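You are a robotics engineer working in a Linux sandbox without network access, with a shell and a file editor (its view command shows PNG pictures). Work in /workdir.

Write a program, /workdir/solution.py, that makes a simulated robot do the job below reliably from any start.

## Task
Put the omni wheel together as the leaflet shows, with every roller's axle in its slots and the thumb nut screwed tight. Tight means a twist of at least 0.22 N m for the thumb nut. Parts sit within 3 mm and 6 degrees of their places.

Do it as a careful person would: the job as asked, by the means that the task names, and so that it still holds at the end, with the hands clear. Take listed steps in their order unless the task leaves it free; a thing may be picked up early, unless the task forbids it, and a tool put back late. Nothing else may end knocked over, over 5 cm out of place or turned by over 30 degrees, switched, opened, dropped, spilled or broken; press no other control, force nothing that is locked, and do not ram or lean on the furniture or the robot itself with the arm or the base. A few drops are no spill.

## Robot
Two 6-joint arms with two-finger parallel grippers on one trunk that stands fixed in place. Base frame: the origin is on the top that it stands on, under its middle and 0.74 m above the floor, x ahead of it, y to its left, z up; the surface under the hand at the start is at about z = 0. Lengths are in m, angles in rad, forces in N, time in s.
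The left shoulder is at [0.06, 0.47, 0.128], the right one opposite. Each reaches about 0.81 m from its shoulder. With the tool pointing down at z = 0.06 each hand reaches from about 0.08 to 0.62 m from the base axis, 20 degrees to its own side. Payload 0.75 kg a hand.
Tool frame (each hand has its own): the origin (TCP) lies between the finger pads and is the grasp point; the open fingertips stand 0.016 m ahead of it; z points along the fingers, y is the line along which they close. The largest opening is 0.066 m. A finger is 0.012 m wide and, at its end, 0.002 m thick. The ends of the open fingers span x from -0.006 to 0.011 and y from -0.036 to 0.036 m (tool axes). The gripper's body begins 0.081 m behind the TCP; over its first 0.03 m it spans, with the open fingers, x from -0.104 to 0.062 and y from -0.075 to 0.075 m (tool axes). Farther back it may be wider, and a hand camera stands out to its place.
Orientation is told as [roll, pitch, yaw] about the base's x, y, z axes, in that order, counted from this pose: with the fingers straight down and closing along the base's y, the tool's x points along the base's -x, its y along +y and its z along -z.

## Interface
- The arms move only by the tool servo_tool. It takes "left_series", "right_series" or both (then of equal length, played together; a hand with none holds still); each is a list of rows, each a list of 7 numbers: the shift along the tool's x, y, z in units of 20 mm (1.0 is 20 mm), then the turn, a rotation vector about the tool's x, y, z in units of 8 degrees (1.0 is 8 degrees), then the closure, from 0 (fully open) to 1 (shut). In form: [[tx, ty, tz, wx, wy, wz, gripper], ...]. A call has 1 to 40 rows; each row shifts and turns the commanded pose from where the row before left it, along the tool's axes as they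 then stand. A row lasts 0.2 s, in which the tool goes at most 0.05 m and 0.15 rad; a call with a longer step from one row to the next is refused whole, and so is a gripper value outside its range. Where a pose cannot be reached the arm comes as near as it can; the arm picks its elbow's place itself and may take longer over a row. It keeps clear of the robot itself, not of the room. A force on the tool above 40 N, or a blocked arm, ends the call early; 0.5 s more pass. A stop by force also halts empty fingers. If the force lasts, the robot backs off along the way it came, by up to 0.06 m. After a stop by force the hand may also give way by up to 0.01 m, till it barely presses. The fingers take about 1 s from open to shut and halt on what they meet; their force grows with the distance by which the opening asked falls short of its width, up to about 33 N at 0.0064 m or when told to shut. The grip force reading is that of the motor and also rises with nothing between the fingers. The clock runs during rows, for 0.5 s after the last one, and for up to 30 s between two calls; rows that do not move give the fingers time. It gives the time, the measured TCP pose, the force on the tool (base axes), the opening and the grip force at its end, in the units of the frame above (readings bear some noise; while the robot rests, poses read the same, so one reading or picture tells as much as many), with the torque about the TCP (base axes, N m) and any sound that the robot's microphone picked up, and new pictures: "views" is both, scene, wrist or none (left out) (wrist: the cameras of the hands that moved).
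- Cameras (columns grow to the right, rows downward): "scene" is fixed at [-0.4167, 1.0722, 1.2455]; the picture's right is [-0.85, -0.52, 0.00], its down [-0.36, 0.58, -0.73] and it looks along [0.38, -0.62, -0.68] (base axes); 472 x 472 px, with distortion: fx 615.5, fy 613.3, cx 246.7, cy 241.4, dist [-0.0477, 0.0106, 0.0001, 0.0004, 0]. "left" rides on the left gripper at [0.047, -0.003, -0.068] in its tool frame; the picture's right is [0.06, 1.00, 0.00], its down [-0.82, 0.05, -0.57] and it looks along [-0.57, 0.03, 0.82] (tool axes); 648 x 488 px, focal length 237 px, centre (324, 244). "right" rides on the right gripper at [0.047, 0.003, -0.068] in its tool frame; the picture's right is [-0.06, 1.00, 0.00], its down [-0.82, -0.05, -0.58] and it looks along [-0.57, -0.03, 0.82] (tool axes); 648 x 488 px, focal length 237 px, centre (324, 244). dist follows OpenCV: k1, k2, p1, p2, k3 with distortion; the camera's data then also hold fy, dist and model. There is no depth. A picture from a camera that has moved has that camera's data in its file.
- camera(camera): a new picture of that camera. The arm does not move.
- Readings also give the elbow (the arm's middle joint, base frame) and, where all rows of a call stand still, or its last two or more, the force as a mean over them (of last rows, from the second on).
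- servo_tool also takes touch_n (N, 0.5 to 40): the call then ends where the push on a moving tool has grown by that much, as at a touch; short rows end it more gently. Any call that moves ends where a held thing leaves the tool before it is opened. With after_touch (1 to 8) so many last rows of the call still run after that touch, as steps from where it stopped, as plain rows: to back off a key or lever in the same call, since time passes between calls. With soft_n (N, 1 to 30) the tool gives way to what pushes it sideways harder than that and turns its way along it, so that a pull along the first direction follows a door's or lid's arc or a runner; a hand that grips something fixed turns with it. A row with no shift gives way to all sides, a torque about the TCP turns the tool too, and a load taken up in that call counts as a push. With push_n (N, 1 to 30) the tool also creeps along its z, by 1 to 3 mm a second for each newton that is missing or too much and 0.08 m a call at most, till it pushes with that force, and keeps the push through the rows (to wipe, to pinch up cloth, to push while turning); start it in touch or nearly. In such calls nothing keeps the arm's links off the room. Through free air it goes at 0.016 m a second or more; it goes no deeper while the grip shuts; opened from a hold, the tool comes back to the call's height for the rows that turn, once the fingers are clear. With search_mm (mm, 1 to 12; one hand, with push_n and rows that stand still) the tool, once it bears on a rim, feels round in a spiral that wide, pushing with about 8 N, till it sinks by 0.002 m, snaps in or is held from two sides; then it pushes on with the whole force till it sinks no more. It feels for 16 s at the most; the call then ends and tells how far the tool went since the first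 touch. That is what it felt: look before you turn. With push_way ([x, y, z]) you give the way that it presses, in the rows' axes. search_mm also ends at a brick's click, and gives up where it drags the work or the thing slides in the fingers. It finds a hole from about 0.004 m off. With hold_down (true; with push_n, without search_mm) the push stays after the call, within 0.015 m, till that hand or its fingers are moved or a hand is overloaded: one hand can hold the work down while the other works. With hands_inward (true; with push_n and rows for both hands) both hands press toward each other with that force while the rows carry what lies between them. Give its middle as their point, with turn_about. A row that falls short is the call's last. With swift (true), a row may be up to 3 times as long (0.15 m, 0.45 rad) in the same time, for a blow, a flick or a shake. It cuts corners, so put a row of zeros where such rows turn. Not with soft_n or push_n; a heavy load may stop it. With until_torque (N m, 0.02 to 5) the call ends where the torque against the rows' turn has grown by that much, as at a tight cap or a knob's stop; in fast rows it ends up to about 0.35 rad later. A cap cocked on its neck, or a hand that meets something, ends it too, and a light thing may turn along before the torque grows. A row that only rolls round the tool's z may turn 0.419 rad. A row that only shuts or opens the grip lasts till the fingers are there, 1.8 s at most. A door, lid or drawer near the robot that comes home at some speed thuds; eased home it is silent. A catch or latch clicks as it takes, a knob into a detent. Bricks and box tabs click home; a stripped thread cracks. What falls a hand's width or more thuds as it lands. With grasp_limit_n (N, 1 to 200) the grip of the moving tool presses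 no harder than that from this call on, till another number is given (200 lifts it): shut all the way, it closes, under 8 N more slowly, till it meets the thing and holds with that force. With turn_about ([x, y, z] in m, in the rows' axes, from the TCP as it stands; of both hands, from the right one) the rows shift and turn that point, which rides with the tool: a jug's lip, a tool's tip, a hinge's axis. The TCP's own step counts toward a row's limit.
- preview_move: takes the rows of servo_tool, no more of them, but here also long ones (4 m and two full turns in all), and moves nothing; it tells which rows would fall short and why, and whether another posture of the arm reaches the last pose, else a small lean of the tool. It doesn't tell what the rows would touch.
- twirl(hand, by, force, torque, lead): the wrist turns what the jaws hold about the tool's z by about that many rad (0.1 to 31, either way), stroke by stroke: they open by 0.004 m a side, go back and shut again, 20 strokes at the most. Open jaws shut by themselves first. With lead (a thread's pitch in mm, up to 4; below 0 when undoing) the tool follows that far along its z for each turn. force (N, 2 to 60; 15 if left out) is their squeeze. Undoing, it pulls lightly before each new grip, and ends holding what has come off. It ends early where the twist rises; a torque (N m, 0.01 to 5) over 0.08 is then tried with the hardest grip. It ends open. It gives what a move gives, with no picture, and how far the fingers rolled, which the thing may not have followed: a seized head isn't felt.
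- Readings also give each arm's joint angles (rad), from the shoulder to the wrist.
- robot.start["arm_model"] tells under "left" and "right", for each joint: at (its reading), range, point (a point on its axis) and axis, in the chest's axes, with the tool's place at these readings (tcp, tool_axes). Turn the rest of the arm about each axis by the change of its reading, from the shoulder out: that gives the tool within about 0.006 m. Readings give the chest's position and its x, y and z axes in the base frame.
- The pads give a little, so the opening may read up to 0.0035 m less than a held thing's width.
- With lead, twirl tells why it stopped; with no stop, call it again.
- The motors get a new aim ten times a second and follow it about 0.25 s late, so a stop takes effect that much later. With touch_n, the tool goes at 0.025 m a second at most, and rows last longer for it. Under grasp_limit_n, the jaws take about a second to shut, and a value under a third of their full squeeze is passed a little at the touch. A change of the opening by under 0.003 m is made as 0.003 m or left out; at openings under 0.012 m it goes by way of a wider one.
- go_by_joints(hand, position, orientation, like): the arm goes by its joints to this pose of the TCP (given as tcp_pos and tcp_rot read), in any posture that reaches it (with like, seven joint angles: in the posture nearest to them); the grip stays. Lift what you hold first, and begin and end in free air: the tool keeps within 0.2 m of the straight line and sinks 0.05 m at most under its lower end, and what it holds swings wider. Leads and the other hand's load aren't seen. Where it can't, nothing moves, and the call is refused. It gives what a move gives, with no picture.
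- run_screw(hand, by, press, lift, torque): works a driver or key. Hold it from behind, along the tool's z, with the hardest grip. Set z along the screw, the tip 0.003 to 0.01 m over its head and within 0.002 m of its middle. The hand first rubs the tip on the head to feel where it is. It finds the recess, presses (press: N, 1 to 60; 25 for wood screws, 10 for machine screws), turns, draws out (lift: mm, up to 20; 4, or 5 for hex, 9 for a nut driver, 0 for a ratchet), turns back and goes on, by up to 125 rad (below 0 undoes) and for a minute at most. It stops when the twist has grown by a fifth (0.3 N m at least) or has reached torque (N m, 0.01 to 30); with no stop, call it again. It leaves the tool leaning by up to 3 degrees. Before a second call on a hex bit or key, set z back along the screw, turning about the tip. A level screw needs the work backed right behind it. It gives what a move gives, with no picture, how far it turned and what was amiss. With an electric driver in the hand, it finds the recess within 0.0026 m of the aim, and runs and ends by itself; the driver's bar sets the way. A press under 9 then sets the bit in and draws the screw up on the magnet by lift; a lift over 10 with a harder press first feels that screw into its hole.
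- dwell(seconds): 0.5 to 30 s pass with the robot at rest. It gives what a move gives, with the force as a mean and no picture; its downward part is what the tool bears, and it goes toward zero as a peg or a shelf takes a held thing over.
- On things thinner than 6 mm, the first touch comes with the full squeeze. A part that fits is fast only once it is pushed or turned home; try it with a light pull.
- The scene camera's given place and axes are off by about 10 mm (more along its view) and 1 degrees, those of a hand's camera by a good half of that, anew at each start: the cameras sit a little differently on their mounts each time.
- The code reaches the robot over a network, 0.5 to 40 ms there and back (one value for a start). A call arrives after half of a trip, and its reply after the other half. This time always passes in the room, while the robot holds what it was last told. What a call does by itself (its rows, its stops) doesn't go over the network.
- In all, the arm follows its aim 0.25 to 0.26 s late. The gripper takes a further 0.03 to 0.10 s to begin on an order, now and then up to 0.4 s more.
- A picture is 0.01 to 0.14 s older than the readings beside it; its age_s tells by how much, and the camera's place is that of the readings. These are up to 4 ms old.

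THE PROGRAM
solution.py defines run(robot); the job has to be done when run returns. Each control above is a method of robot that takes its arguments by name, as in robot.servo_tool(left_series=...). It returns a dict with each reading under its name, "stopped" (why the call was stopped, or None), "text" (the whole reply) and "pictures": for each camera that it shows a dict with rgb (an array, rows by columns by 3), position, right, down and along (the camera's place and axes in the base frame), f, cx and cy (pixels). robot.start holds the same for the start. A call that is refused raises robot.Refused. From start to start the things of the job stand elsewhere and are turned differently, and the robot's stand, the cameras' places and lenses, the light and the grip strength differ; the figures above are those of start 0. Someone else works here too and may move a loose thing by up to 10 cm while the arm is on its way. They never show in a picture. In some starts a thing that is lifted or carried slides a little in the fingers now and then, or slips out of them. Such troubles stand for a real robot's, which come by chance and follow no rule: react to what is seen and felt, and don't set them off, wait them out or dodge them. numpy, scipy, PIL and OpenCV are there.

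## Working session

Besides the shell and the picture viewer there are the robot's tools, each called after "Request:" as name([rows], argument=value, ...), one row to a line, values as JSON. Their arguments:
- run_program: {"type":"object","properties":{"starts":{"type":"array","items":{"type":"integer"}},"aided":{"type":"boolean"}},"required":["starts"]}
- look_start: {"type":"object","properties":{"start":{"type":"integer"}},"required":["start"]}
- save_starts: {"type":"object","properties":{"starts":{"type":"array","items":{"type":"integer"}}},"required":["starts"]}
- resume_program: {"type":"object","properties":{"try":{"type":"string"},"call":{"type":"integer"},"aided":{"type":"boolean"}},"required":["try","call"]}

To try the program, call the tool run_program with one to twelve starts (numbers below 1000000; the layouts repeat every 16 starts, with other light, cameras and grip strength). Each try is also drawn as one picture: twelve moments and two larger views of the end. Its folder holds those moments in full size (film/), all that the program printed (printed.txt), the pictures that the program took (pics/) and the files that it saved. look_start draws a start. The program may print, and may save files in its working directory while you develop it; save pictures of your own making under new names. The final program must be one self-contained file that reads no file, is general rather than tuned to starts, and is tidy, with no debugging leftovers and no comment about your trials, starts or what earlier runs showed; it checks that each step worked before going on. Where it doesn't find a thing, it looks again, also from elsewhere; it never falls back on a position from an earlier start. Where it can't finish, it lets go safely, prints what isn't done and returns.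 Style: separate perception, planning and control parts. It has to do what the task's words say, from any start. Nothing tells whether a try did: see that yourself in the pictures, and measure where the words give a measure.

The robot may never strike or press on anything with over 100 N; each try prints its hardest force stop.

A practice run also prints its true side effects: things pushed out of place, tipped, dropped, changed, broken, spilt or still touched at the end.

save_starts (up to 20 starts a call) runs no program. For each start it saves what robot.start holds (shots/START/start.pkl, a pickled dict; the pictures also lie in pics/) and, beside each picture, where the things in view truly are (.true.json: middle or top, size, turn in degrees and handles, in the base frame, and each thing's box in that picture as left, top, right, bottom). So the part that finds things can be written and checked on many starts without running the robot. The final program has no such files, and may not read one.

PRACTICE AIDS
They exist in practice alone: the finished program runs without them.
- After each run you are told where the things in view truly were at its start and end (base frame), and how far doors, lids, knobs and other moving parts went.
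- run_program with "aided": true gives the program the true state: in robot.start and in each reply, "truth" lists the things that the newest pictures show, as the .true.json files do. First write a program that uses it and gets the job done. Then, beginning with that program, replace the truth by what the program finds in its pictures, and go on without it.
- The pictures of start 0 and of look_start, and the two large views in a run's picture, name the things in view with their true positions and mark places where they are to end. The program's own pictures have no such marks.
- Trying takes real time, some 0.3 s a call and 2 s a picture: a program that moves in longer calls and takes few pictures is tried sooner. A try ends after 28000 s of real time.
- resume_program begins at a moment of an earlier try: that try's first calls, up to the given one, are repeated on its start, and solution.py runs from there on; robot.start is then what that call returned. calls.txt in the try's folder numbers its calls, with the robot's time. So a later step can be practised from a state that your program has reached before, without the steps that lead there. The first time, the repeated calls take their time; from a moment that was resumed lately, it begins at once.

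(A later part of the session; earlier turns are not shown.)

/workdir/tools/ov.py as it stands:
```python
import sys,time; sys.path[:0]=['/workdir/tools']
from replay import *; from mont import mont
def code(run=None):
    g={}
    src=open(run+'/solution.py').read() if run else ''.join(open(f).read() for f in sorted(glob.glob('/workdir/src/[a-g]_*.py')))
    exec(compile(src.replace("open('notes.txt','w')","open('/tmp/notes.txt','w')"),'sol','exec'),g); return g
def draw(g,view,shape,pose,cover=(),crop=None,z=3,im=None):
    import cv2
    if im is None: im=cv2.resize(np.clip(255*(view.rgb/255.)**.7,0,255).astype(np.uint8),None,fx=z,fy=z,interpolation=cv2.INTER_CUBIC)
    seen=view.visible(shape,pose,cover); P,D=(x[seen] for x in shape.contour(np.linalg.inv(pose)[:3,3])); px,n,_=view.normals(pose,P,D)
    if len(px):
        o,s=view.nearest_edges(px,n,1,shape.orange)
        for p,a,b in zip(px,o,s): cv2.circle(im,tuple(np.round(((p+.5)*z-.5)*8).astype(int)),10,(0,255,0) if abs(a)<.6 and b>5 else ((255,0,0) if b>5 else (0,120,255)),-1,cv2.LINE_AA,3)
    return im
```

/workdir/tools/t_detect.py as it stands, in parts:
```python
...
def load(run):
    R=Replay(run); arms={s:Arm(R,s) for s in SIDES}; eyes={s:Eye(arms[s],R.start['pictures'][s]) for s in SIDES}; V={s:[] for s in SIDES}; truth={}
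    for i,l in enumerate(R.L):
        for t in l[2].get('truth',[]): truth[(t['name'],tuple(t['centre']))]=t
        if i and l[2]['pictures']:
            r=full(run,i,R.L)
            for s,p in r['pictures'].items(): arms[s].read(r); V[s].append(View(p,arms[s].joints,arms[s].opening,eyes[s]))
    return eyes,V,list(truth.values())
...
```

Request:
run_program(starts=[320,321,322,323,324,325,326,327,329,330,332,334], aided=true)

```text
start 320: the program ran to its end; ended at 1809 s after 801 calls; force stops 0; side effects: none; picture: runs/034_start320/film.png
truly, at the start (base frame, m): wheel hub middle [0.317, -0.014, 0.042], turned -173.0 degrees; blue hub plate middle [0.287, 0.349, 0.021], turned 148.0 degrees; black hub plate middle [0.08, -0.213, 0.012], turned -62.0 degrees; roller middle [0.214, 0.187, 0.021], turned 4.0 degrees; roller middle [0.272, 0.191, 0.021], turned 4.0 degrees; roller middle [0.329, 0.194, 0.021], turned 4.0 degrees; roller middle [0.388, 0.198, 0.021], turned -176.0 degrees; roller middle [0.446, 0.202, 0.021], turned -176.0 degrees; roller middle [0.215, -0.169, 0.021], turned 2.0 degrees; roller middle [0.273, -0.166, 0.021], turned 2.0 degrees; roller middle [0.331, -0.164, 0.021], turned 2.0 degrees; roller middle [0.39, -0.162, 0.021], turned -178.0 degrees; roller middle [0.448, -0.16, 0.021], turned -178.0 degrees; thumb nut middle [0.32, -0.253, 0.007], turned -168.0 degrees; roller holder middle [0.331, -0.164, 0.011], turned -88.0 degrees; roller holder middle [0.33, 0.194, 0.011], turned -86.0 degrees
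truly, at the end (base frame, m): wheel hub middle [0.318, -0.006, 0.042], turned 169.0 degrees; blue hub plate middle [0.316, -0.005, 0.039], turned 169.0 degrees; black hub plate middle [0.315, -0.006, 0.06], turned -10.0 degrees; roller middle [0.341, 0.04, 0.045], turned 61.0 degrees; roller middle [0.363, 0.016, 0.015], turned -155.0 degrees; roller middle [0.281, 0.032, 0.045], turned -46.0 degrees; roller middle [0.367, -0.015, 0.045], turned 170.0 degrees; roller middle [0.291, -0.051, 0.015], turned 61.0 degrees; roller middle [0.352, -0.044, 0.015], turned -46.0 degrees; roller middle [0.265, 0.004, 0.015], turned -12.0 degrees; roller middle [0.323, -0.057, 0.045], turned 97.0 degrees; roller middle [0.27, -0.028, 0.045], turned -154.0 degrees; thumb nut middle [0.316, -0.006, 0.079], turned -48.0 degrees; roller holder middle [0.33, 0.194, 0.011], turned -86.0 degrees; roller holder middle [0.328, -0.166, 0.011], turned -87.0 degrees
Setback: the nut is not where it was
Setback: the nut is not where it was
Setback: dropped on purpose
Setback: the nut is not where it was
Setback: the nut is not where it was
Setback: the nut is not where it was
Setback: dropped on purpose
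The wheel is assembled and its nut is tight.
801 1809s END real 3891

start 321: the program ran to its end; ended at 2610 s after 1005 calls; force stops 0; side effects: none; picture: runs/034_start321/film.png
truly, at the start (base frame, m): wheel hub middle [0.32, 0.078, 0.042], turned 59.0 degrees; blue hub plate middle [0.337, 0.41, 0.021], turned 142.0 degrees; black hub plate middle [0.253, -0.268, 0.012], turned -87.0 degrees; roller middle [0.204, 0.243, 0.021], turned 3.0 degrees; roller middle [0.262, 0.245, 0.021], turned 3.0 degrees; roller middle [0.32, 0.248, 0.021], turned 3.0 degrees; roller middle [0.378, 0.251, 0.021], turned -177.0 degrees; roller middle [0.436, 0.254, 0.021], turned -177.0 degrees; roller middle [0.152, -0.1, 0.021], turned 2.0 degrees; roller middle [0.21, -0.098, 0.021], turned 2.0 degrees; roller middle [0.268, -0.096, 0.021], turned 2.0 degrees; roller middle [0.327, -0.094, 0.021], turned -178.0 degrees; roller middle [0.385, -0.091, 0.021], turned -178.0 degrees; thumb nut middle [0.461, -0.178, 0.007], turned -178.0 degrees; roller holder middle [0.268, -0.096, 0.011], turned -88.0 degrees; roller holder middle [0.32, 0.248, 0.011], turned -87.0 degrees
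truly, at the end (base frame, m): wheel hub middle [0.23, 0.033, 0.042], turned 23.0 degrees; blue hub plate middle [0.231, 0.034, 0.039], turned 95.0 degrees; black hub plate middle [0.23, 0.032, 0.06], turned 59.0 degrees; roller middle [0.227, 0.085, 0.015], turned 95.0 degrees; roller middle [0.18, 0.046, 0.015], turned -13.0 degrees; roller middle [0.279, 0.054, 0.015], turned -158.0 degrees; roller middle [0.258, 0.078, 0.045], turned -122.0 degrees; roller middle [0.236, -0.018, 0.045], turned 95.0 degrees; roller middle [0.183, 0.013, 0.045], turned 23.0 degrees; roller middle [0.204, -0.011, 0.015], turned 59.0 degrees; roller middle [0.282, 0.022, 0.045], turned 167.0 degrees; thumb nut middle [0.192, 0.184, 0.007], turned 91.0 degrees; roller holder middle [0.32, 0.249, 0.011], turned -87.0 degrees; roller holder middle [0.193, 0.117, 0.061], turned -160.0 degrees
Setback: dropped on purpose
Setback: the next part (nut) is not to be seen
Setback: the nut is not where it was
Setback: the next part (nut) is not to be seen
Setback: the nut is not where it was
Setback: the nut is not where it was
Setback: the next part (nut) is not to be seen
Setback: the nut is not where it was
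Setback: no arm can take up the fallen nut
Setback: the fingers do not get down to the nut
Setback: no arm can take up the fallen nut
Setback: the wheel is not to be seen
Setback: the wheel is not to be seen
Setback: the wheel is not to be seen
Setback: the wheel is not to be seen
Setback: the wheel is not to be seen
Setback: the wheel is not to be seen
Setback: the wheel is not to be seen
Not done: put on the nut, tighten the nut.
1005 2610s END real 4590

start 322: the program ran to its end; ended at 2168 s after 850 calls; force stops 0; side effects: none; picture: runs/034_start322/film.png
truly, at the start (base frame, m): wheel hub middle [0.289, 0.062, 0.042], turned 135.0 degrees; blue hub plate middle [0.313, 0.443, 0.021], turned -11.0 degrees; black hub plate middle [0.525, -0.273, 0.012], turned -2.0 degrees; roller middle [0.182, 0.255, 0.021], turned -3.0 degrees; roller middle [0.24, 0.252, 0.021], turned -3.0 degrees; roller middle [0.297, 0.249, 0.021], turned -3.0 degrees; roller middle [0.356, 0.245, 0.021], turned 177.0 degrees; roller middle [0.414, 0.242, 0.021], turned 177.0 degrees; roller middle [0.187, -0.119, 0.021], turned -5.0 degrees; roller middle [0.245, -0.124, 0.021], turned -5.0 degrees; roller middle [0.303, -0.129, 0.021], turned -5.0 degrees; roller middle [0.361, -0.134, 0.021], turned 175.0 degrees; roller middle [0.419, -0.14, 0.021], turned 175.0 degrees; thumb nut middle [0.499, -0.141, 0.007], turned 8.0 degrees; roller holder middle [0.298, 0.249, 0.011], turned -93.0 degrees; roller holder middle [0.303, -0.129, 0.011], turned -95.0 degrees
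truly, at the end (base frame, m): wheel hub middle [0.289, 0.063, 0.042], turned 136.0 degrees; blue hub plate middle [0.288, 0.064, 0.039], turned -80.0 degrees; black hub plate middle [0.288, 0.062, 0.06], turned 100.0 degrees; roller middle [0.339, 0.056, 0.015], turned 172.0 degrees; roller middle [0.278, 0.114, 0.045], turned -80.0 degrees; roller middle [0.333, 0.088, 0.045], turned 28.0 degrees; roller middle [0.31, 0.11, 0.015], turned -116.0 degrees; roller middle [0.25, 0.1, 0.015], turned -45.0 degrees; roller middle [0.265, 0.016, 0.045], turned 64.0 degrees; roller middle [0.236, 0.071, 0.045], turned -8.0 degrees; roller middle [0.242, 0.039, 0.015], turned 28.0 degrees; roller middle [0.326, 0.027, 0.045], turned 136.0 degrees; thumb nut middle [0.498, 0.321, 0.017], turned -103.0 degrees; roller holder middle [0.294, 0.25, 0.011], turned -93.0 degrees; roller holder middle [0.303, -0.129, 0.011], turned -95.0 degrees
Setback: dropped on purpose
Setback: dropped on purpose
Setback: the left arm has no way there
Setback: the nut is not where it was
Setback: the nut lies the other way up
Setback: the nut is not where it was
Setback: the nut lies the other way up
Setback: no arm can take up the fallen nut
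Setback: no arm can take up the fallen nut
Setback: the nut lies the other way up
Setback: the nut lies the other way up
Setback: no arm can take up the fallen nut
Setback: the nut is not where it was
Setback: the nut lies the other way up
Setback: no arm can take up the fallen nut
Setback: the nut lies the other way up
Setback: no arm can take up the fallen nut
Setback: the nut is not where it was
Setback: the next part (nut) is not to be seen
Not done: put on the nut, tighten the nut.
850 2168s END real 3876

start 323: the program ran to its end; ended at 2240 s after 983 calls; force stops 0; side effects: none; picture: runs/034_start323/film.png
truly, at the start (base frame, m): wheel hub middle [0.271, 0.03, 0.042], turned 69.0 degrees; blue hub plate middle [0.337, 0.447, 0.021], turned 51.0 degrees; black hub plate middle [0.141, -0.314, 0.012], turned -110.0 degrees; roller middle [0.149, 0.243, 0.021], turned 0.0 degrees; roller middle [0.207, 0.243, 0.021], turned 0.0 degrees; roller middle [0.265, 0.243, 0.021], turned 0.0 degrees; roller middle [0.324, 0.242, 0.021], turned 180.0 degrees; roller middle [0.382, 0.242, 0.021], turned 180.0 degrees; roller middle [0.123, -0.156, 0.021], turned 10.0 degrees; roller middle [0.18, -0.146, 0.021], turned 10.0 degrees; roller middle [0.237, -0.136, 0.021], turned 10.0 degrees; roller middle [0.295, -0.125, 0.021], turned -170.0 degrees; roller middle [0.352, -0.115, 0.021], turned -170.0 degrees; thumb nut middle [0.294, -0.347, 0.007], turned -62.0 degrees; roller holder middle [0.265, 0.243, 0.011], turned -90.0 degrees; roller holder middle [0.238, -0.135, 0.011], turned -80.0 degrees
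truly, at the end (base frame, m): wheel hub middle [0.273, 0.031, 0.042], turned 62.0 degrees; blue hub plate middle [0.274, 0.032, 0.039], turned -10.0 degrees; black hub plate middle [0.273, 0.032, 0.06], turned 25.0 degrees; roller middle [0.267, 0.083, 0.045], turned 98.0 degrees; roller middle [0.325, 0.023, 0.015], turned 170.0 degrees; roller middle [0.321, 0.055, 0.045], turned 26.0 degrees; roller middle [0.238, 0.07, 0.015], turned -46.0 degrees; roller middle [0.299, 0.078, 0.015], turned -118.0 degrees; roller middle [0.223, 0.042, 0.045], turned -10.0 degrees; roller middle [0.281, -0.019, 0.015], turned -82.0 degrees; roller middle [0.227, 0.009, 0.015], turned 26.0 degrees; roller middle [0.249, -0.014, 0.045], turned 62.0 degrees; roller middle [0.311, -0.006, 0.045], turned 134.0 degrees; thumb nut middle [0.274, 0.032, 0.079], turned 41.0 degrees; roller holder middle [0.263, 0.244, 0.011], turned -91.0 degrees; roller holder middle [0.237, -0.135, 0.011], turned -80.0 degrees
Setback: dropped on purpose
Setback: dropped on purpose
Setback: the nut is not where it was
Setback: the nut is not where it was
Setback: dropped on purpose
Setback: the fingers do not get down to the nut
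Setback: the nut sits askew in the fingers
Setback: the nut is not where it was
The wheel is assembled and its nut is tight.
983 2240s END real 4777

start 324: the program ran to its end; ended at 2494 s after 1177 calls; force stops 0; side effects: none; picture: runs/034_start324/film.png
truly, at the start (base frame, m): wheel hub middle [0.387, 0.028, 0.042], turned -165.0 degrees; blue hub plate middle [0.199, 0.014, 0.021], turned 120.0 degrees; black hub plate middle [0.096, -0.278, 0.012], turned -162.0 degrees; roller middle [0.171, 0.18, 0.021], turned -4.0 degrees; roller middle [0.229, 0.176, 0.021], turned -4.0 degrees; roller middle [0.287, 0.172, 0.021], turned -4.0 degrees; roller middle [0.345, 0.169, 0.021], turned 176.0 degrees; roller middle [0.403, 0.165, 0.021], turned 176.0 degrees; roller middle [0.212, -0.16, 0.021], turned 0.0 degrees; roller middle [0.27, -0.16, 0.021], turned 0.0 degrees; roller middle [0.328, -0.16, 0.021], turned 0.0 degrees; roller middle [0.386, -0.16, 0.021], turned 180.0 degrees; roller middle [0.444, -0.16, 0.021], turned 180.0 degrees; thumb nut middle [0.387, -0.087, 0.007], turned 177.0 degrees; roller holder middle [0.328, -0.16, 0.011], turned -90.0 degrees; roller holder middle [0.287, 0.172, 0.011], turned -94.0 degrees
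truly, at the end (base frame, m): wheel hub middle [0.104, -0.1, 0.042], turned -57.0 degrees; blue hub plate middle [0.105, -0.102, 0.039], turned 158.0 degrees; black hub plate middle [0.106, -0.103, 0.06], turned 122.0 degrees; roller middle [0.109, -0.05, 0.015], turned -93.0 degrees; roller middle [0.077, -0.058, 0.045], turned -59.0 degrees; roller middle [0.153, -0.121, 0.045], turned 158.0 degrees; roller middle [0.139, -0.062, 0.045], turned -130.0 degrees; roller middle [0.101, -0.153, 0.045], turned -94.0 degrees; thumb nut middle [0.174, -0.403, 0.007], turned 167.0 degrees; roller holder middle [0.285, 0.173, 0.011], turned -94.0 degrees; roller holder middle [0.328, -0.16, 0.011], turned -90.0 degrees
Setback: dropped on purpose
Setback: the nut is not where it was
Setback: dropped on purpose
Setback: the fingers have missed the nut
Setback: the nut does not take the thread
Setback: the nut does not take the thread
Setback: the fingers do not get down to the nut
Setback: the fingers do not get down to the nut
Setback: the fingers do not get down to the nut
Setback: the fingers do not get down to the nut
Setback: the nut does not take the thread
Setback: the nut sits askew in the fingers
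Setback: the nut does not take the thread
Setback: the nut does not take the thread
Setback: the right arm was stopped: stopped in row 10 (right hand): the held thing left the tool; the commanded pose is now the measured one
Setback: the nut lies the other way up
Setback: the nut is not where it was
Setback: the nut lies the other way up
Setback: the right arm was stopped: right hand out of reach, approached as far as the arm can: row 24 (row 24: the arm would meet the robot's body; short by 0.005 m and 0.0 rad)
Not done: put on the nut, tighten the nut.
1177 2494s END real 4979

start 325: the program ran to its end; ended at 1494 s after 701 calls; force stops 0; side effects: none; picture: runs/034_start325/film.png
truly, at the start (base frame, m): wheel hub middle [0.324, 0.035, 0.042], turned 171.0 degrees; blue hub plate middle [0.234, 0.404, 0.021], turned 28.0 degrees; black hub plate middle [0.37, -0.349, 0.012], turned -61.0 degrees; roller middle [0.211, 0.187, 0.021], turned 9.0 degrees; roller middle [0.268, 0.196, 0.021], turned 9.0 degrees; roller middle [0.326, 0.205, 0.021], turned 9.0 degrees; roller middle [0.384, 0.214, 0.021], turned -171.0 degrees; roller middle [0.441, 0.224, 0.021], turned -171.0 degrees; roller middle [0.226, -0.117, 0.021], turned -1.0 degrees; roller middle [0.284, -0.118, 0.021], turned -1.0 degrees; roller middle [0.342, -0.119, 0.021], turned -1.0 degrees; roller middle [0.4, -0.12, 0.021], turned 179.0 degrees; roller middle [0.458, -0.121, 0.021], turned 179.0 degrees; thumb nut middle [0.071, -0.094, 0.007], turned -46.0 degrees; roller holder middle [0.342, -0.119, 0.011], turned -91.0 degrees; roller holder middle [0.326, 0.205, 0.011], turned -81.0 degrees
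truly, at the end (base frame, m): wheel hub middle [0.332, 0.038, 0.042], turned 162.0 degrees; blue hub plate middle [0.331, 0.038, 0.039], turned -126.0 degrees; black hub plate middle [0.33, 0.038, 0.06], turned 54.0 degrees; roller middle [0.331, 0.09, 0.015], turned -90.0 degrees; roller middle [0.361, 0.08, 0.045], turned 54.0 degrees; roller middle [0.281, 0.054, 0.015], turned -18.0 degrees; roller middle [0.3, 0.08, 0.045], turned 126.0 degrees; roller middle [0.3, -0.004, 0.015], turned 54.0 degrees; roller middle [0.331, -0.014, 0.045], turned 90.0 degrees; roller middle [0.282, 0.022, 0.045], turned 18.0 degrees; roller middle [0.361, -0.003, 0.015], turned 126.0 degrees; roller middle [0.38, 0.022, 0.045], turned 162.0 degrees; thumb nut middle [0.331, 0.038, 0.079], turned -97.0 degrees; roller holder middle [0.326, 0.205, 0.011], turned -81.0 degrees; roller holder middle [0.341, -0.119, 0.011], turned -91.0 degrees
Setback: dropped on purpose
Setback: dropped on purpose
Setback: dropped on purpose
Setback: the nut is not where it was
The wheel is assembled and its nut is tight.
701 1494s END real 3226

start 326: the program ran to its end; ended at 1660 s after 811 calls; force stops 0; side effects: none; picture: runs/034_start326/film.png
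truly, at the start (base frame, m): wheel hub middle [0.137, 0.072, 0.042], turned -88.0 degrees; blue hub plate middle [0.35, 0.397, 0.021], turned 43.0 degrees; black hub plate middle [0.021, -0.294, 0.012], turned 11.0 degrees; roller middle [0.121, 0.242, 0.021], turned -2.0 degrees; roller middle [0.179, 0.239, 0.021], turned -2.0 degrees; roller middle [0.237, 0.237, 0.021], turned -2.0 degrees; roller middle [0.296, 0.234, 0.021], turned 178.0 degrees; roller middle [0.354, 0.232, 0.021], turned 178.0 degrees; roller middle [0.101, -0.135, 0.021], turned 14.0 degrees; roller middle [0.157, -0.121, 0.021], turned 14.0 degrees; roller middle [0.213, -0.107, 0.021], turned 14.0 degrees; roller middle [0.27, -0.093, 0.021], turned -166.0 degrees; roller middle [0.326, -0.079, 0.021], turned -166.0 degrees; thumb nut middle [0.313, -0.001, 0.007], turned 174.0 degrees; wheel leaflet middle [0.489, 0.02, 0.133], turned -89.0 degrees; roller holder middle [0.214, -0.107, 0.011], turned -76.0 degrees
truly, at the end (base frame, m): wheel hub middle [0.238, 0.067, 0.042], turned -82.0 degrees; blue hub plate middle [0.238, 0.066, 0.039], turned -11.0 degrees; black hub plate middle [0.239, 0.066, 0.06], turned 168.0 degrees; roller middle [0.232, 0.117, 0.045], turned -84.0 degrees; roller middle [0.202, 0.103, 0.015], turned -47.0 degrees; roller middle [0.289, 0.056, 0.015], turned 169.0 degrees; roller middle [0.285, 0.087, 0.045], turned -155.0 degrees; roller middle [0.272, 0.027, 0.045], turned -48.0 degrees; roller middle [0.244, 0.015, 0.015], turned -82.0 degrees; roller middle [0.187, 0.077, 0.045], turned -12.0 degrees; roller middle [0.191, 0.044, 0.015], turned 25.0 degrees; roller middle [0.211, 0.021, 0.045], turned 61.0 degrees; thumb nut middle [0.238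, 0.066, 0.079], turned -18.0 degrees; roller holder middle [0.237, 0.239, 0.011], turned -92.0 degrees; roller holder middle [0.222, -0.105, 0.011], turned -76.0 degrees
Setback: dropped on purpose
Setback: dropped on purpose
Setback: dropped on purpose
Setback: the nut sits askew in the fingers
The wheel is assembled and its nut is tight.
811 1660s END real 3632

start 327: the program ran to its end; ended at 1725 s after 797 calls; force stops 0; side effects: none; picture: runs/034_start327/film.png
truly, at the start (base frame, m): wheel hub middle [0.195, 0.051, 0.042], turned 33.0 degrees; blue hub plate middle [0.25, 0.407, 0.021], turned 6.0 degrees; black hub plate middle [0.129, -0.304, 0.012], turned 68.0 degrees; roller middle [0.072, 0.232, 0.021], turned -6.0 degrees; roller middle [0.129, 0.227, 0.021], turned -6.0 degrees; roller middle [0.187, 0.221, 0.021], turned -6.0 degrees; roller middle [0.246, 0.215, 0.021], turned 174.0 degrees; roller middle [0.303, 0.209, 0.021], turned 174.0 degrees; roller middle [0.17, -0.119, 0.021], turned 8.0 degrees; roller middle [0.228, -0.111, 0.021], turned 8.0 degrees; roller middle [0.285, -0.104, 0.021], turned 8.0 degrees; roller middle [0.344, -0.096, 0.021], turned -172.0 degrees; roller middle [0.401, -0.088, 0.021], turned -172.0 degrees; thumb nut middle [0.487, -0.19, 0.007], turned -25.0 degrees; roller holder middle [0.286, -0.104, 0.011], turned -82.0 degrees; roller holder middle [0.188, 0.221, 0.011], turned -96.0 degrees
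truly, at the end (base frame, m): wheel hub middle [0.199, 0.054, 0.042], turned 26.0 degrees; blue hub plate middle [0.201, 0.054, 0.039], turned -46.0 degrees; black hub plate middle [0.202, 0.055, 0.06], turned -154.0 degrees; roller middle [0.194, 0.106, 0.015], turned -82.0 degrees; roller middle [0.248, 0.077, 0.015], turned -154.0 degrees; roller middle [0.225, 0.101, 0.045], turned 62.0 degrees; roller middle [0.165, 0.091, 0.045], turned 134.0 degrees; roller middle [0.149, 0.064, 0.015], turned -10.0 degrees; roller middle [0.237, 0.017, 0.015], turned 134.0 degrees; roller middle [0.252, 0.046, 0.045], turned -10.0 degrees; roller middle [0.155, 0.031, 0.045], turned 26.0 degrees; roller middle [0.209, 0.003, 0.045], turned 98.0 degrees; thumb nut middle [0.201, 0.054, 0.079], turned 71.0 degrees; roller holder middle [0.185, 0.226, 0.011], turned -96.0 degrees; roller holder middle [0.285, -0.104, 0.011], turned -82.0 degrees
Setback: the blue is not where it was
Setback: the black plate does not go down
Setback: dropped on purpose
Setback: dropped on purpose
Setback: dropped on purpose
The wheel is assembled and its nut is tight.
797 1725s END real 3718

start 329: the program ran to its end; ended at 2423 s after 1018 calls; force stops 0; side effects: none; picture: runs/034_start329/film.png
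truly, at the start (base frame, m): wheel hub middle [0.181, 0.131, 0.042], turned 67.0 degrees; blue hub plate middle [0.331, 0.461, 0.021], turned 114.0 degrees; black hub plate middle [0.185, -0.24, 0.012], turned 32.0 degrees; roller middle [0.2, 0.27, 0.021], turned 0.0 degrees; roller middle [0.258, 0.27, 0.021], turned 0.0 degrees; roller middle [0.316, 0.271, 0.021], turned 0.0 degrees; roller middle [0.375, 0.271, 0.021], turned -180.0 degrees; roller middle [0.433, 0.272, 0.021], turned -180.0 degrees; roller middle [0.229, -0.037, 0.021], turned -11.0 degrees; roller middle [0.286, -0.048, 0.021], turned -11.0 degrees; roller middle [0.343, -0.058, 0.021], turned -11.0 degrees; roller middle [0.401, -0.069, 0.021], turned 169.0 degrees; roller middle [0.458, -0.08, 0.021], turned 169.0 degrees; thumb nut middle [0.366, 0.076, 0.007], turned 84.0 degrees; roller holder middle [0.344, -0.058, 0.011], turned -101.0 degrees; roller holder middle [0.317, 0.271, 0.011], turned -90.0 degrees
truly, at the end (base frame, m): wheel hub middle [0.187, 0.129, 0.042], turned 55.0 degrees; blue hub plate middle [0.188, 0.13, 0.039], turned 54.0 degrees; black hub plate middle [0.187, 0.131, 0.06], turned -53.0 degrees; roller middle [0.139, 0.146, 0.045], turned -17.0 degrees; roller middle [0.139, 0.113, 0.015], turned 19.0 degrees; roller middle [0.156, 0.172, 0.015], turned -53.0 degrees; roller middle [0.218, 0.172, 0.015], turned -125.0 degrees; roller middle [0.237, 0.114, 0.015], turned 163.0 degrees; roller middle [0.237, 0.146, 0.045], turned -162.0 degrees; roller middle [0.188, 0.182, 0.045], turned -89.0 degrees; roller middle [0.188, 0.078, 0.015], turned 91.0 degrees; roller middle [0.219, 0.088, 0.045], turned 127.0 degrees; roller middle [0.158, 0.088, 0.045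], turned -125.0 degrees; thumb nut middle [0.188, 0.13, 0.079], turned -70.0 degrees; roller holder middle [0.314, 0.272, 0.011], turned -90.0 degrees
Setback: dropped on purpose
Setback: dropped on purpose
Setback: no arm can take up the fallen nut
Setback: the right arm has no way there
Setback: the next part (nut) is not to be seen
Setback: the fingers have missed the nut
Setback: the nut is not where it was
Setback: the nut is not where it was
Setback: the fingers have missed the nut
Setback: the nut is not where it was
Setback: the fingers have missed the nut
Setback: dropped on purpose
The wheel is assembled and its nut is tight.
1018 2423s END real 5044

start 330: the program ran to its end; ended at 2935 s after 1139 calls; force stops 0; side effects: none; picture: runs/034_start330/film.png
truly, at the start (base frame, m): wheel hub middle [0.368, -0.102, 0.042], turned 177.0 degrees; blue hub plate middle [0.268, 0.25, 0.021], turned -102.0 degrees; black hub plate middle [0.248, -0.425, 0.012], turned 21.0 degrees; roller middle [0.139, 0.055, 0.021], turned -4.0 degrees; roller middle [0.197, 0.051, 0.021], turned -4.0 degrees; roller middle [0.255, 0.048, 0.021], turned -4.0 degrees; roller middle [0.314, 0.044, 0.021], turned 176.0 degrees; roller middle [0.371, 0.04, 0.021], turned 176.0 degrees; roller middle [0.23, -0.27, 0.021], turned 6.0 degrees; roller middle [0.288, -0.264, 0.021], turned 6.0 degrees; roller middle [0.346, -0.257, 0.021], turned 6.0 degrees; roller middle [0.404, -0.25, 0.021], turned -174.0 degrees; roller middle [0.462, -0.244, 0.021], turned -174.0 degrees; thumb nut middle [0.223, -0.081, 0.007], turned -149.0 degrees; roller holder middle [0.346, -0.257, 0.011], turned -84.0 degrees; roller holder middle [0.255, 0.048,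 0.011], turned -94.0 degrees
truly, at the end (base frame, m): wheel hub middle [0.365, -0.1, 0.042], turned -179.0 degrees; blue hub plate middle [0.364, -0.1, 0.039], turned -109.0 degrees; black hub plate middle [0.363, -0.099, 0.06], turned -72.0 degrees; roller middle [0.323, -0.069, 0.045], turned -36.0 degrees; roller middle [0.321, -0.13, 0.045], turned 35.0 degrees; roller middle [0.416, -0.1, 0.045], turned 180.0 degrees; roller middle [0.381, -0.05, 0.045], turned -109.0 degrees; roller middle [0.406, -0.069, 0.015], turned -144.0 degrees; roller middle [0.348, -0.149, 0.015], turned -108.0 degrees; roller middle [0.348, -0.051, 0.015], turned 109.0 degrees; roller middle [0.38, -0.15, 0.045], turned 108.0 degrees; roller middle [0.312, -0.1, 0.015], turned -180.0 degrees; thumb nut middle [0.161, 0.343, 0.017], turned 161.0 degrees; roller holder middle [0.345, -0.258, 0.011], turned -83.0 degrees
Setback: the nut is not where it was
Setback: dropped on purpose
Setback: dropped on purpose
Setback: the nut is not where it was
Setback: the fingers have missed the nut
Setback: the left arm was stopped: stopped in row 10 (left hand): the held thing left the tool; the commanded pose is now the measured one
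Setback: the next part (nut) is not to be seen
Setback: the next part (nut) is not to be seen
Setback: the next part (nut) is not to be seen
Setback: the next part (nut) is not to be seen
Setback: the next part (nut) is not to be seen
Setback: the next part (nut) is not to be seen
Setback: the next part (nut) is not to be seen
Setback: the next part (nut) is not to be seen
Setback: no arm can take up the fallen nut
Setback: the next part (nut) is not to be seen
Setback: the next part (nut) is not to be seen
Setback: the next part (nut) is not to be seen
Setback: the next part (nut) is not to be seen
Not done: put on the nut, tighten the nut.
1139 2935s END real 5696

start 332: the program ran to its end; ended at 1527 s after 713 calls; force stops 0; side effects: none; picture: runs/034_start332/film.png
truly, at the start (base frame, m): wheel hub middle [0.191, -0.004, 0.042], turned 116.0 degrees; blue hub plate middle [0.454, 0.311, 0.021], turned 7.0 degrees; black hub plate middle [0.151, -0.301, 0.012], turned 91.0 degrees; roller middle [0.132, 0.163, 0.021], turned -7.0 degrees; roller middle [0.189, 0.156, 0.021], turned -7.0 degrees; roller middle [0.247, 0.149, 0.021], turned -7.0 degrees; roller middle [0.305, 0.143, 0.021], turned 173.0 degrees; roller middle [0.363, 0.136, 0.021], turned 173.0 degrees; roller middle [0.219, -0.164, 0.021], turned 4.0 degrees; roller middle [0.277, -0.16, 0.021], turned 4.0 degrees; roller middle [0.335, -0.156, 0.021], turned 4.0 degrees; roller middle [0.394, -0.152, 0.021], turned -176.0 degrees; roller middle [0.451, -0.148, 0.021], turned -176.0 degrees; thumb nut middle [0.431, -0.066, 0.007], turned 34.0 degrees; roller holder middle [0.335, -0.156, 0.011], turned -86.0 degrees; roller holder middle [0.247, 0.149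, 0.011], turned -97.0 degrees
truly, at the end (base frame, m): wheel hub middle [0.191, -0.004, 0.042], turned 105.0 degrees; blue hub plate middle [0.191, -0.003, 0.039], turned -38.0 degrees; black hub plate middle [0.189, -0.002, 0.06], turned -1.0 degrees; roller middle [0.208, 0.047, 0.045], turned -109.0 degrees; roller middle [0.243, -0.004, 0.045], turned -2.0 degrees; roller middle [0.177, 0.048, 0.015], turned -74.0 degrees; roller middle [0.15, 0.029, 0.045], turned -38.0 degrees; roller middle [0.206, -0.053, 0.045], turned -74.0 degrees; roller middle [0.232, -0.035, 0.015], turned 141.0 degrees; roller middle [0.139, -0.001, 0.015], turned -3.0 degrees; roller middle [0.173, -0.051, 0.015], turned 70.0 degrees; roller middle [0.149, -0.032, 0.045], turned -146.0 degrees; thumb nut middle [0.191, -0.002, 0.079], turned -72.0 degrees; roller holder middle [0.336, -0.157, 0.011], turned -86.0 degrees; roller holder middle [0.243, 0.152, 0.011], turned -97.0 degrees
Setback: the fingers do not get down to the black
Setback: dropped on purpose
Setback: dropped on purpose
Setback: the nut is not where it was
Setback: the nut is not where it was
The wheel is assembled and its nut is tight.
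713 1527s END real 3359

start 334: the program ran to its end; ended at 1769 s after 791 calls; force stops 0; side effects: none; picture: runs/034_start334/film.png
truly, at the start (base frame, m): wheel hub middle [0.363, 0.005, 0.042], turned -58.0 degrees; blue hub plate middle [0.359, 0.327, 0.021], turned 0.0 degrees; black hub plate middle [0.222, -0.319, 0.012], turned 123.0 degrees; roller middle [0.164, 0.14, 0.021], turned 3.0 degrees; roller middle [0.222, 0.144, 0.021], turned 3.0 degrees; roller middle [0.28, 0.147, 0.021], turned 3.0 degrees; roller middle [0.339, 0.151, 0.021], turned -177.0 degrees; roller middle [0.397, 0.154, 0.021], turned -177.0 degrees; roller middle [0.202, -0.137, 0.021], turned -4.0 degrees; roller middle [0.26, -0.141, 0.021], turned -4.0 degrees; roller middle [0.318, -0.144, 0.021], turned -4.0 degrees; roller middle [0.377, -0.148, 0.021], turned 176.0 degrees; roller middle [0.435, -0.152, 0.021], turned 176.0 degrees; thumb nut middle [0.053, -0.088, 0.007], turned -124.0 degrees; roller holder middle [0.28, 0.147, 0.011], turned -87.0 degrees; roller holder middle [0.318, -0.144, 0.011], turned -94.0 degrees
truly, at the end (base frame, m): wheel hub middle [0.238, 0.008, 0.042], turned -49.0 degrees; blue hub plate middle [0.238, 0.007, 0.039], turned 22.0 degrees; black hub plate middle [0.238, 0.006, 0.06], turned 58.0 degrees; roller middle [0.234, 0.059, 0.015], turned -85.0 degrees; roller middle [0.266, 0.05, 0.045], turned -122.0 degrees; roller middle [0.205, 0.047, 0.045], turned -50.0 degrees; roller middle [0.287, 0.027, 0.015], turned -158.0 degrees; roller middle [0.188, 0.019, 0.015], turned -14.0 degrees; roller middle [0.242, -0.045, 0.045], turned 93.0 degrees; roller middle [0.19, -0.012, 0.045],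 turned 22.0 degrees; roller middle [0.272, -0.033, 0.015], turned 131.0 degrees; roller middle [0.211, -0.037, 0.015], turned 58.0 degrees; roller middle [0.289, -0.006, 0.045], turned 166.0 degrees; thumb nut middle [0.239, 0.007, 0.079], turned -38.0 degrees; roller holder middle [0.28, 0.148, 0.011], turned -87.0 degrees; roller holder middle [0.318, -0.145, 0.011], turned -94.0 degrees
Setback: dropped on purpose
Setback: dropped on purpose
Setback: the nut is not where it was
Setback: the nut is not where it was
Setback: dropped on purpose
The wheel is assembled and its nut is tight.
791 1768s END real 3929
```

```bash
cd /workdir/runs; cat > ../tools/nn.sh <<'E'
#!/bin/bash
# notes of the nut phase of a run
awk '/DROP/{f=1} f' /workdir/runs/$1/notes.txt | grep -E "DROP|NUT|SETBACK|rescue|pick nut|load nut|next|in hand" | sed 's/array//g; s/  */ /g; s/\[ /[/g' | cut -c1-${2:-130}
E
chmod +x ../tools/nn.sh; for k in 321 322; do echo == $k; ../tools/nn.sh 034_start$k | head -48; done
```

```text
== 321
365 738s DROP [370. -101.6 110.1] 100.23 wheel [227.1 34.6]
367 740s SETBACK dropped on purpose
404 832s NUT None true [(([378., -82., 22.]), 56)]
404 832s SETBACK the next part (nut) is not to be seen
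440 942s NUT (([371.7, -53.2, 26.7]), 49) true [(([378., -82., 22.]), 56)]
442 965s SETBACK the nut is not where it was
479 1063s NUT None true [(([378., -82., 22.]), 56)]
479 1063s SETBACK the next part (nut) is not to be seen
515 1173s NUT (([373.7, -53.5, 26.6]), 49) true [(([378., -82., 22.]), 56)]
517 1193s SETBACK the nut is not where it was
554 1291s NUT (([372.8, -84.9, 25.7]), 50) true [(([378., -82., 22.]), 56)]
556 1311s SETBACK the nut is not where it was
593 1407s NUT None true [(([378., -82., 22.]), 56)]
593 1407s SETBACK the next part (nut) is not to be seen
629 1516s NUT (([375.7, -81. , 15.4]), 11) true [(([378., -82., 22.]), 56)]
631 1539s SETBACK the nut is not where it was
668 1632s NUT (([542.7, 240.1, -20.2]), 88) true [(([378., -82., 22.]), 56)]
668 1632s SETBACK no arm can take up the fallen nut
704 1749s NUT (([375.7, -87.2, 27.1]), 38) true [(([378., -82., 22.]), 56)]
706 1778s rescue nut right 2.36 [377.7 -77.3 13.9] 46.39
716 1793s pick nut [-3.6 -2.7 3.6]deg [-6.8 6.3 -4.4]
716 1793s SETBACK the fingers do not get down to the nut
753 1887s NUT (([508.4, 221.7, 2.3]), 117) true [(([192., 184., 7.]), 0)]
753 1887s SETBACK no arm can take up the fallen nut
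789 2002s NUT None true [(([192., 184., 7.]), 0)]
789 2002s SETBACK the wheel is not to be seen
825 2101s NUT None true [(([192., 184., 7.]), 0)]
825 2101s SETBACK the wheel is not to be seen
861 2205s NUT None true [(([192., 184., 7.]), 0)]
861 2205s SETBACK the wheel is not to be seen
897 2308s NUT None true [(([192., 184., 7.]), 0)]
897 2308s SETBACK the wheel is not to be seen
933 2413s NUT None true [(([192., 184., 7.]), 0)]
933 2413s SETBACK the wheel is not to be seen
969 2511s NUT None true [(([192., 184., 7.]), 0)]
969 2511s SETBACK the wheel is not to be seen
1005 2610s NUT None true [(([192., 184., 7.]), 0)]
1005 2610s SETBACK the wheel is not to be seen
== 322
375 714s DROP [370.9 -67.4 110.1] 100.10 wheel [282. 66.]
377 716s SETBACK dropped on purpose
397 766s NUT (([408.3, -64.1, 9. ]), 0) true [(([413., -67., 7.]), 0)]
404 785s pick nut [0. 0.5 -0. ]deg [-0.2 0.1 1. ]
407 797s DROP [310.8 22.5 109.1] 77.71 wheel [282.4 65.4]
409 798s SETBACK dropped on purpose
446 888s NUT (([490.5, 321. , 18.6]), 92) true [(([498., 321., 17.]), 90)]
448 906s rescue nut left 4.57 [484.9 324.9 15.7] 90.29
450 910s SETBACK the left arm has no way there
487 1003s NUT (([492.4, 323.1, 16.7]), 86) true [(([498., 321., 17.]), 90)]
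490 1032s SETBACK the nut is not where it was
528 1132s NUT (([490.7, 321.7, 20.1]), 86) true [(([498., 321., 17.]), 90)]
530 1154s SETBACK the nut lies the other way up
532 1164s SETBACK the nut is not where it was
569 1258s NUT (([494.6, 324. , 14. ]), 91) true [(([498., 321., 17.]), 90)]
572 1283s SETBACK the nut lies the other way up
572 1283s SETBACK no arm can take up the fallen nut
610 1390s NUT (([495.7, 324.8, 12.4]), 91) true [(([498., 321., 17.]), 90)]
610 1390s SETBACK no arm can take up the fallen nut
646 1494s NUT (([488.7, 319.6, 24.3]), 92) true [(([498., 321., 17.]), 90)]
649 1520s SETBACK the nut lies the other way up
652 1540s SETBACK the nut lies the other way up
652 1540s SETBACK no arm can take up the fallen nut
689 1640s NUT (([487. , 317.8, 25.9]), 92) true [(([498., 321., 17.]), 90)]
692 1670s SETBACK the nut is not where it was
729 1766s NUT (([496.3, 324. , 13. ]), 91) true [(([498., 321., 17.]), 90)]
732 1796s SETBACK the nut lies the other way up
732 1796s SETBACK no arm can take up the fallen nut
770 1903s NUT (([492. , 321.9, 16.6]), 86) true [(([498., 321., 17.]), 90)]
772 1932s SETBACK the nut lies the other way up
772 1932s SETBACK no arm can take up the fallen nut
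809 2035s NUT (([494.4, 323.7, 13. ]), 91) true [(([498., 321., 17.]), 90)]
812 2067s SETBACK the nut is not where it was
850 2168s NUT None true [(([498., 321., 17.]), 90)]
850 2168s SETBACK the next part (nut) is not to be seen
```

```bash
cd /workdir/runs; for k in 324 330; do echo == $k; ../tools/nn.sh 034_start$k | head -60; done; cd ../tools; ls ../runs/034_start321/pics | grep png | awk -F_ '$1>=700 && $1<=730' | tr '\n' ' '; cat mont.py
```

```text
== 324
367 772s DROP [266.1 -90.7 113.2] 100.00 wheel [106.5 -100.4]
369 775s SETBACK dropped on purpose
388 817s NUT (([245.6, -60.4, 9. ]), 0) true [(([243., -61., 7.]), 0)]
391 834s SETBACK the nut is not where it was
411 883s NUT (([246.1, -60.5, 9. ]), 0) true [(([243., -61., 7.]), 0)]
420 903s pick nut [0.6 0.7 -1.5]deg [-0.2 -0.1 -0.9]
423 916s DROP [320.1 -34.9 110.3] 86.98 wheel [107.7 -100.8]
425 918s SETBACK dropped on purpose
462 1008s NUT (([476.9, 162.9, 11.6]), 117) true [(([321., -40., 17.]), 90)]
465 1041s rescue nut left 4.12 [487.2 155.8 20.2] 97.94
471 1052s pick nut [0.6 -0.9 -0.2]deg [0.2 -0.4 -0.4]
472 1054s SETBACK the fingers have missed the nut
511 1153s NUT (([324.7, -35.6, 17.6]), 90) true [(([321., -40., 17.]), 90)]
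513 1173s rescue nut left 4.35 [319.9 -44.8 17.1] 88.43
519 1184s pick nut [0.9 -0. -1.5]deg [-0.3 0.8 0.8]
523 1199s load nut 0.97/60
547 1250s NUT (([320.7, 298.9, 9. ]), 0) true [(([318., 297., 7.]), 0)]
547 1250s next nut left 0.45 False
551 1268s pick nut [0.9 -0.1 0.1]deg [-0.1 -0.3 0. ]
555 1278s load nut 0.70/52
560 1287s next nut right 0.49 True
571 1312s pick nut [1.6 1.7 0.9]deg [1.7 0. -2.6]
576 1328s load nut 0.71/55
576 1328s nut in hand [-2.8 0.3 22.6] 0.87
590 1345s load nut 0.73/57
590 1345s nut in hand [-2.7 0.4 22.5] 0.72
604 1363s load nut 0.73/57
604 1363s nut in hand [-2.6 0.4 22.5] 0.66
618 1380s load nut 0.69/54
618 1380s nut in hand [-2.8 0.4 22.6] 0.96
631 1396s SETBACK the nut does not take the thread
650 1446s NUT None true [(([274., -436., 268.]), 8)]
653 1460s load nut 0.66/53
653 1460s nut in hand [-2.4 0.2 24.8] 5.75
667 1477s load nut 0.71/57
667 1477s nut in hand [-2.4 0.1 25.1] 0.36
681 1494s load nut 0.78/62
681 1494s nut in hand [-2.5 0.1 25.2] 0.69
695 1511s load nut 0.78/63
695 1511s nut in hand [-2.5 0.1 25.2] 0.71
708 1528s SETBACK the nut does not take the thread
727 1578s NUT None true [(([272., -437., 268.]), 14)]
729 1588s load nut 0.84/68
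734 1596s next nut right 1.12 True
744 1614s pick nut [3.1 -0.8 1.9]deg [0.4 -3.5 0.9]
744 1614s SETBACK the fingers do not get down to the nut
763 1655s NUT (([323.3, -60. , 9. ]), 0) true [(([320., -61., 7.]), 0)]
763 1655s next nut right 1.53 True
773 1676s pick nut [2.4 0.6 2.3]deg [2.3 -1.9 -3.4]
773 1676s SETBACK the fingers do not get down to the nut
792 1718s NUT (([323.5, -60.2, 9. ]), 0) true [(([320., -61., 7.]), 0)]
792 1718s next nut right 1.91 True
802 1739s pick nut [2.9 -0.9 3.1]deg [1. -3.1 -1. ]
802 1739s SETBACK the fingers do not get down to the nut
821 1781s NUT (([323.6, -60.2, 9. ]), 0) true [(([320., -61., 7.]), 0)]
821 1781s next nut right 2.34 True
831 1803s pick nut [1.8 2.1 2.9]deg [3.6 -1. 0.5]
831 1803s SETBACK the fingers do not get down to the nut
850 1847s NUT (([323.4, -60.3, 9. ]), 0) true [(([320., -61., 7.]), 0)]
850 1847s next nut right 2.76 True
== 330
419 861s DROP [364.1 -91.2 113.5] 89.06 wheel [365.2 -94.6]
421 863s SETBACK dropped on purpose
458 954s NUT (([366.8, -49.5, 62.1]), 10) true [(([365., -57., 66.]), 10)]
460 982s rescue nut right 0.63 [364.2 -51.5 58.7] 10.45
470 997s pick nut [0.8 1.2 -0.6]deg [-0.5 0.3 -0.9]
474 1009s load nut 0.90/69
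498 1059s NUT (([163.4, -140.4, 9. ]), 0) true [(([162., -144., 7.]), 0)]
509 1084s pick nut [-0.6 1. -2.2]deg [0.9 0.8 -0.7]
512 1095s DROP [313.3 -115.7 113.3] 78.58 wheel [364.6 -94.7]
514 1097s SETBACK dropped on purpose
550 1192s NUT (([317.8, -4.8, 39.5]), 117) true [(([325., -35., 17.]), 92)]
552 1218s SETBACK the nut is not where it was
589 1315s NUT (([311.2, -3.1, 36.7]), 117) true [(([325., -35., 17.]), 92)]
591 1335s rescue nut right 3.39 [308. -2.1 50.1] 116.69
601 1351s pick nut [1.3 0.5 -2. ]deg [-0.4 -2.2 0. ]
602 1353s SETBACK the fingers have missed the nut
640 1449s NUT (([326.3, -30.9, 12.5]), 92) true [(([325., -35., 17.]), 92)]
642 1470s rescue nut left 7.37 [325.5 -36.7 18.2] 93.01
652 1484s pick nut [0.4 1.2 0.8]deg [1. 0.6 -1.6]
656 1495s load nut 0.78/61
663 1516s rescue nut left 4.30 [385.9 253.1 15.3] 86.48
666 1524s pick nut [0.3 -0.2 -0. ]deg [1. -0. -0.6]
669 1529s SETBACK the left arm was stopped: stopped in row 10 (left hand): the held thing left the tool; the commanded pose is now
707 1629s NUT None true [(([161., 343., 17.]), 90)]
707 1629s SETBACK the next part (nut) is not to be seen
743 1740s NUT None true [(([161., 343., 17.]), 90)]
743 1740s SETBACK the next part (nut) is not to be seen
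779 1852s NUT None true [(([161., 343., 17.]), 90)]
779 1852s SETBACK the next part (nut) is not to be seen
815 1964s NUT None true [(([161., 343., 17.]), 90)]
815 1964s SETBACK the next part (nut) is not to be seen
851 2075s NUT None true [(([161., 343., 17.]), 90)]
851 2075s SETBACK the next part (nut) is not to be seen
887 2186s NUT None true [(([161., 343., 17.]), 90)]
887 2186s SETBACK the next part (nut) is not to be seen
923 2293s NUT None true [(([161., 343., 17.]), 90)]
923 2293s SETBACK the next part (nut) is not to be seen
959 2400s NUT None true [(([161., 343., 17.]), 90)]
959 2400s SETBACK the next part (nut) is not to be seen
995 2513s NUT (([537.5, -306.5, -9.9]), 56) true [(([161., 343., 17.]), 90)]
995 2513s SETBACK no arm can take up the fallen nut
1031 2622s NUT None true [(([161., 343., 17.]), 90)]
1031 2622s SETBACK the next part (nut) is not to be seen
1067 2726s NUT None true [(([161., 343., 17.]), 90)]
1067 2726s SETBACK the next part (nut) is not to be seen
1103 2833s NUT None true [(([161., 343., 17.]), 90)]
1103 2833s SETBACK the next part (nut) is not to be seen
1139 2935s NUT None true [(([161., 343., 17.]), 90)]
1139 2935s SETBACK the next part (nut) is not to be seen
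702_left.png 704_left.png 706_left.png 708_left.png 712_left.png 714_left.png 716_left.png 718_left.png 721_right.png 723_right.png 725_right.png 727_right.png 730_left.png import sys
from PIL import Image, ImageDraw
def mont(files, out, cols=2, rot=False, scale=1.0, crop=None, label=True):
    ims=[]
    for f in files:
        im = Image.open(f).convert('RGB') if isinstance(f,str) else Image.fromarray(f)
        if crop: im=im.crop(crop)
        if rot: im=im.rotate(180)
        if scale!=1: im=im.resize((int(im.width*scale),int(im.height*scale)),Image.LANCZOS)
        if label and isinstance(f,str): ImageDraw.Draw(im).text((3,3),f.split('/')[-1],fill=(255,255,0))
        ims.append(im)
    w=max(i.width for i in ims); h=max(i.height for i in ims)
    M=Image.new('RGB',(w*cols,h*((len(ims)+cols-1)//cols)))
    for i,im in enumerate(ims): M.paste(im,(w*(i%cols),h*(i//cols)))
    M.save(out)
```

```bash
cd /workdir/tools; cat > t_drift.py <<'E'
from vw import *
# difference between the aim that the program keeps and the joints read, at each saved state
run='/workdir/runs/'+sys.argv[1]
fs=sorted(glob.glob(run+'/state_*.pkl'),key=lambda f:int(re.findall(r'(\d+)\.pkl',f)[0]))
for l in open(run+'/notes.txt'):
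    if ' pick ' in l: print(l.strip()[:70],end=' | ')
print()
L=pickle.load(open(run+'/log.pkl','rb'))
for i,e in enumerate(L):
    t=[l for l in e[2].get('text','').split('\n') if not l.startswith(('left_','right_','chest','time_s')) and 'joints allow' not in l and l.strip()]
    if i and (e[0]!='servo_tool' or (t and not e[1].get('views'))) and i<int(sys.argv[2]): print(i,e[0],str(t)[:170])
E
python3 t_drift.py 034_start324 760 | cut -c1-2600 | head -50; grep -n "^57[01]\|^56[5-9]" ../runs/034_start324/calls.txt | cut -c1-250
```

```text
25 76s pick hub [-0.   0.3 -0.5]deg [0.8 0.  0.2] | 40 111s pick roller [-0.2  0.4 -0.2]deg [0.9 0.6 0.1] | 59 150s pick roller [ 0.   0.3 -0. ]deg [0.7 0.4 0.3] | 80 194s pick roller [0.  0.3 0.1]deg [-0.4  0.2  0.9] | 108 257s pick roller [ 0.1 -0.1  0. ]deg [-0.1 -0.4  0.9] | 131 303s pick roller [ 0.1  0.1 -0.1]deg [ 0.7 -0.3  0.6] | 162 361s pick blue [ 0.6 -0.2  0.2]deg [ 1.7  2.3 -2.8] | 191 422s pick roller [-0.3 -0.2  0.8]deg [ 0.6  0.4 -0.6] | 219 473s pick roller [-0.6  0.7  0.2]deg [-0.2  0.5 -1. ] | 246 538s pick roller [0.2 0.3 0.2]deg [ 0.2 -0.4  0.9] | 274 589s pick roller [-0.3  0.1 -0.1]deg [0.6 0.6 0.9] | 304 643s pick roller [ 0.3  0.4 -0.2]deg [ 0.6 -0.6 -0. ] | 336 704s pick black [0.9 3.2 1.7]deg [ 2.7 -0.2 -2.2] | 364 761s pick nut [ 0.4 -0.2  0. ]deg [-0.7  0.2 -0.9] | 420 903s pick nut [ 0.6  0.7 -1.5]deg [-0.2 -0.1 -0.9] | 471 1052s pick nut [ 0.6 -0.9 -0.2]deg [ 0.2 -0.4 -0.4] | 519 1184s pick nut [ 0.9 -0.  -1.5]deg [-0.3  0.8  0.8] | 551 1268s pick nut [ 0.9 -0.1  0.1]deg [-0.1 -0.3  0. ] | 571 1312s pick nut [1.6 1.7 0.9]deg [ 1.7  0.  -2.6] | 744 1614s pick nut [ 3.1 -0.8  1.9]deg [ 0.4 -3.5  0.9] | 773 1676s pick nut [2.4 0.6 2.3]deg [ 2.3 -1.9 -3.4] | 802 1739s pick nut [ 2.9 -0.9  3.1]deg [ 1.  -3.1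 -1. ] | 831 1803s pick nut [1.8 2.1 2.9]deg [ 3.6 -1.   0.5] | 860 1869s pick nut [0.2 1.1 2.6]deg [ 2.2  1.8 -1. ] | 981 2109s pick nut [-1.4  0.8  4.6]deg [-1.8  1.6 -1.1] | 
1 go_by_joints []
2 go_by_joints []
368 servo_tool ['heard: thud']
424 servo_tool ['heard: thud']
565:565 1306.1 s servo_tool
566:566 1307.0 s servo_tool
567:567 1307.9 s servo_tool
568:568 1308.9 s servo_tool
569:569 1309.8 s servo_tool
570:570 1310.7 s servo_tool
571:571 1311.7 s servo_tool
```

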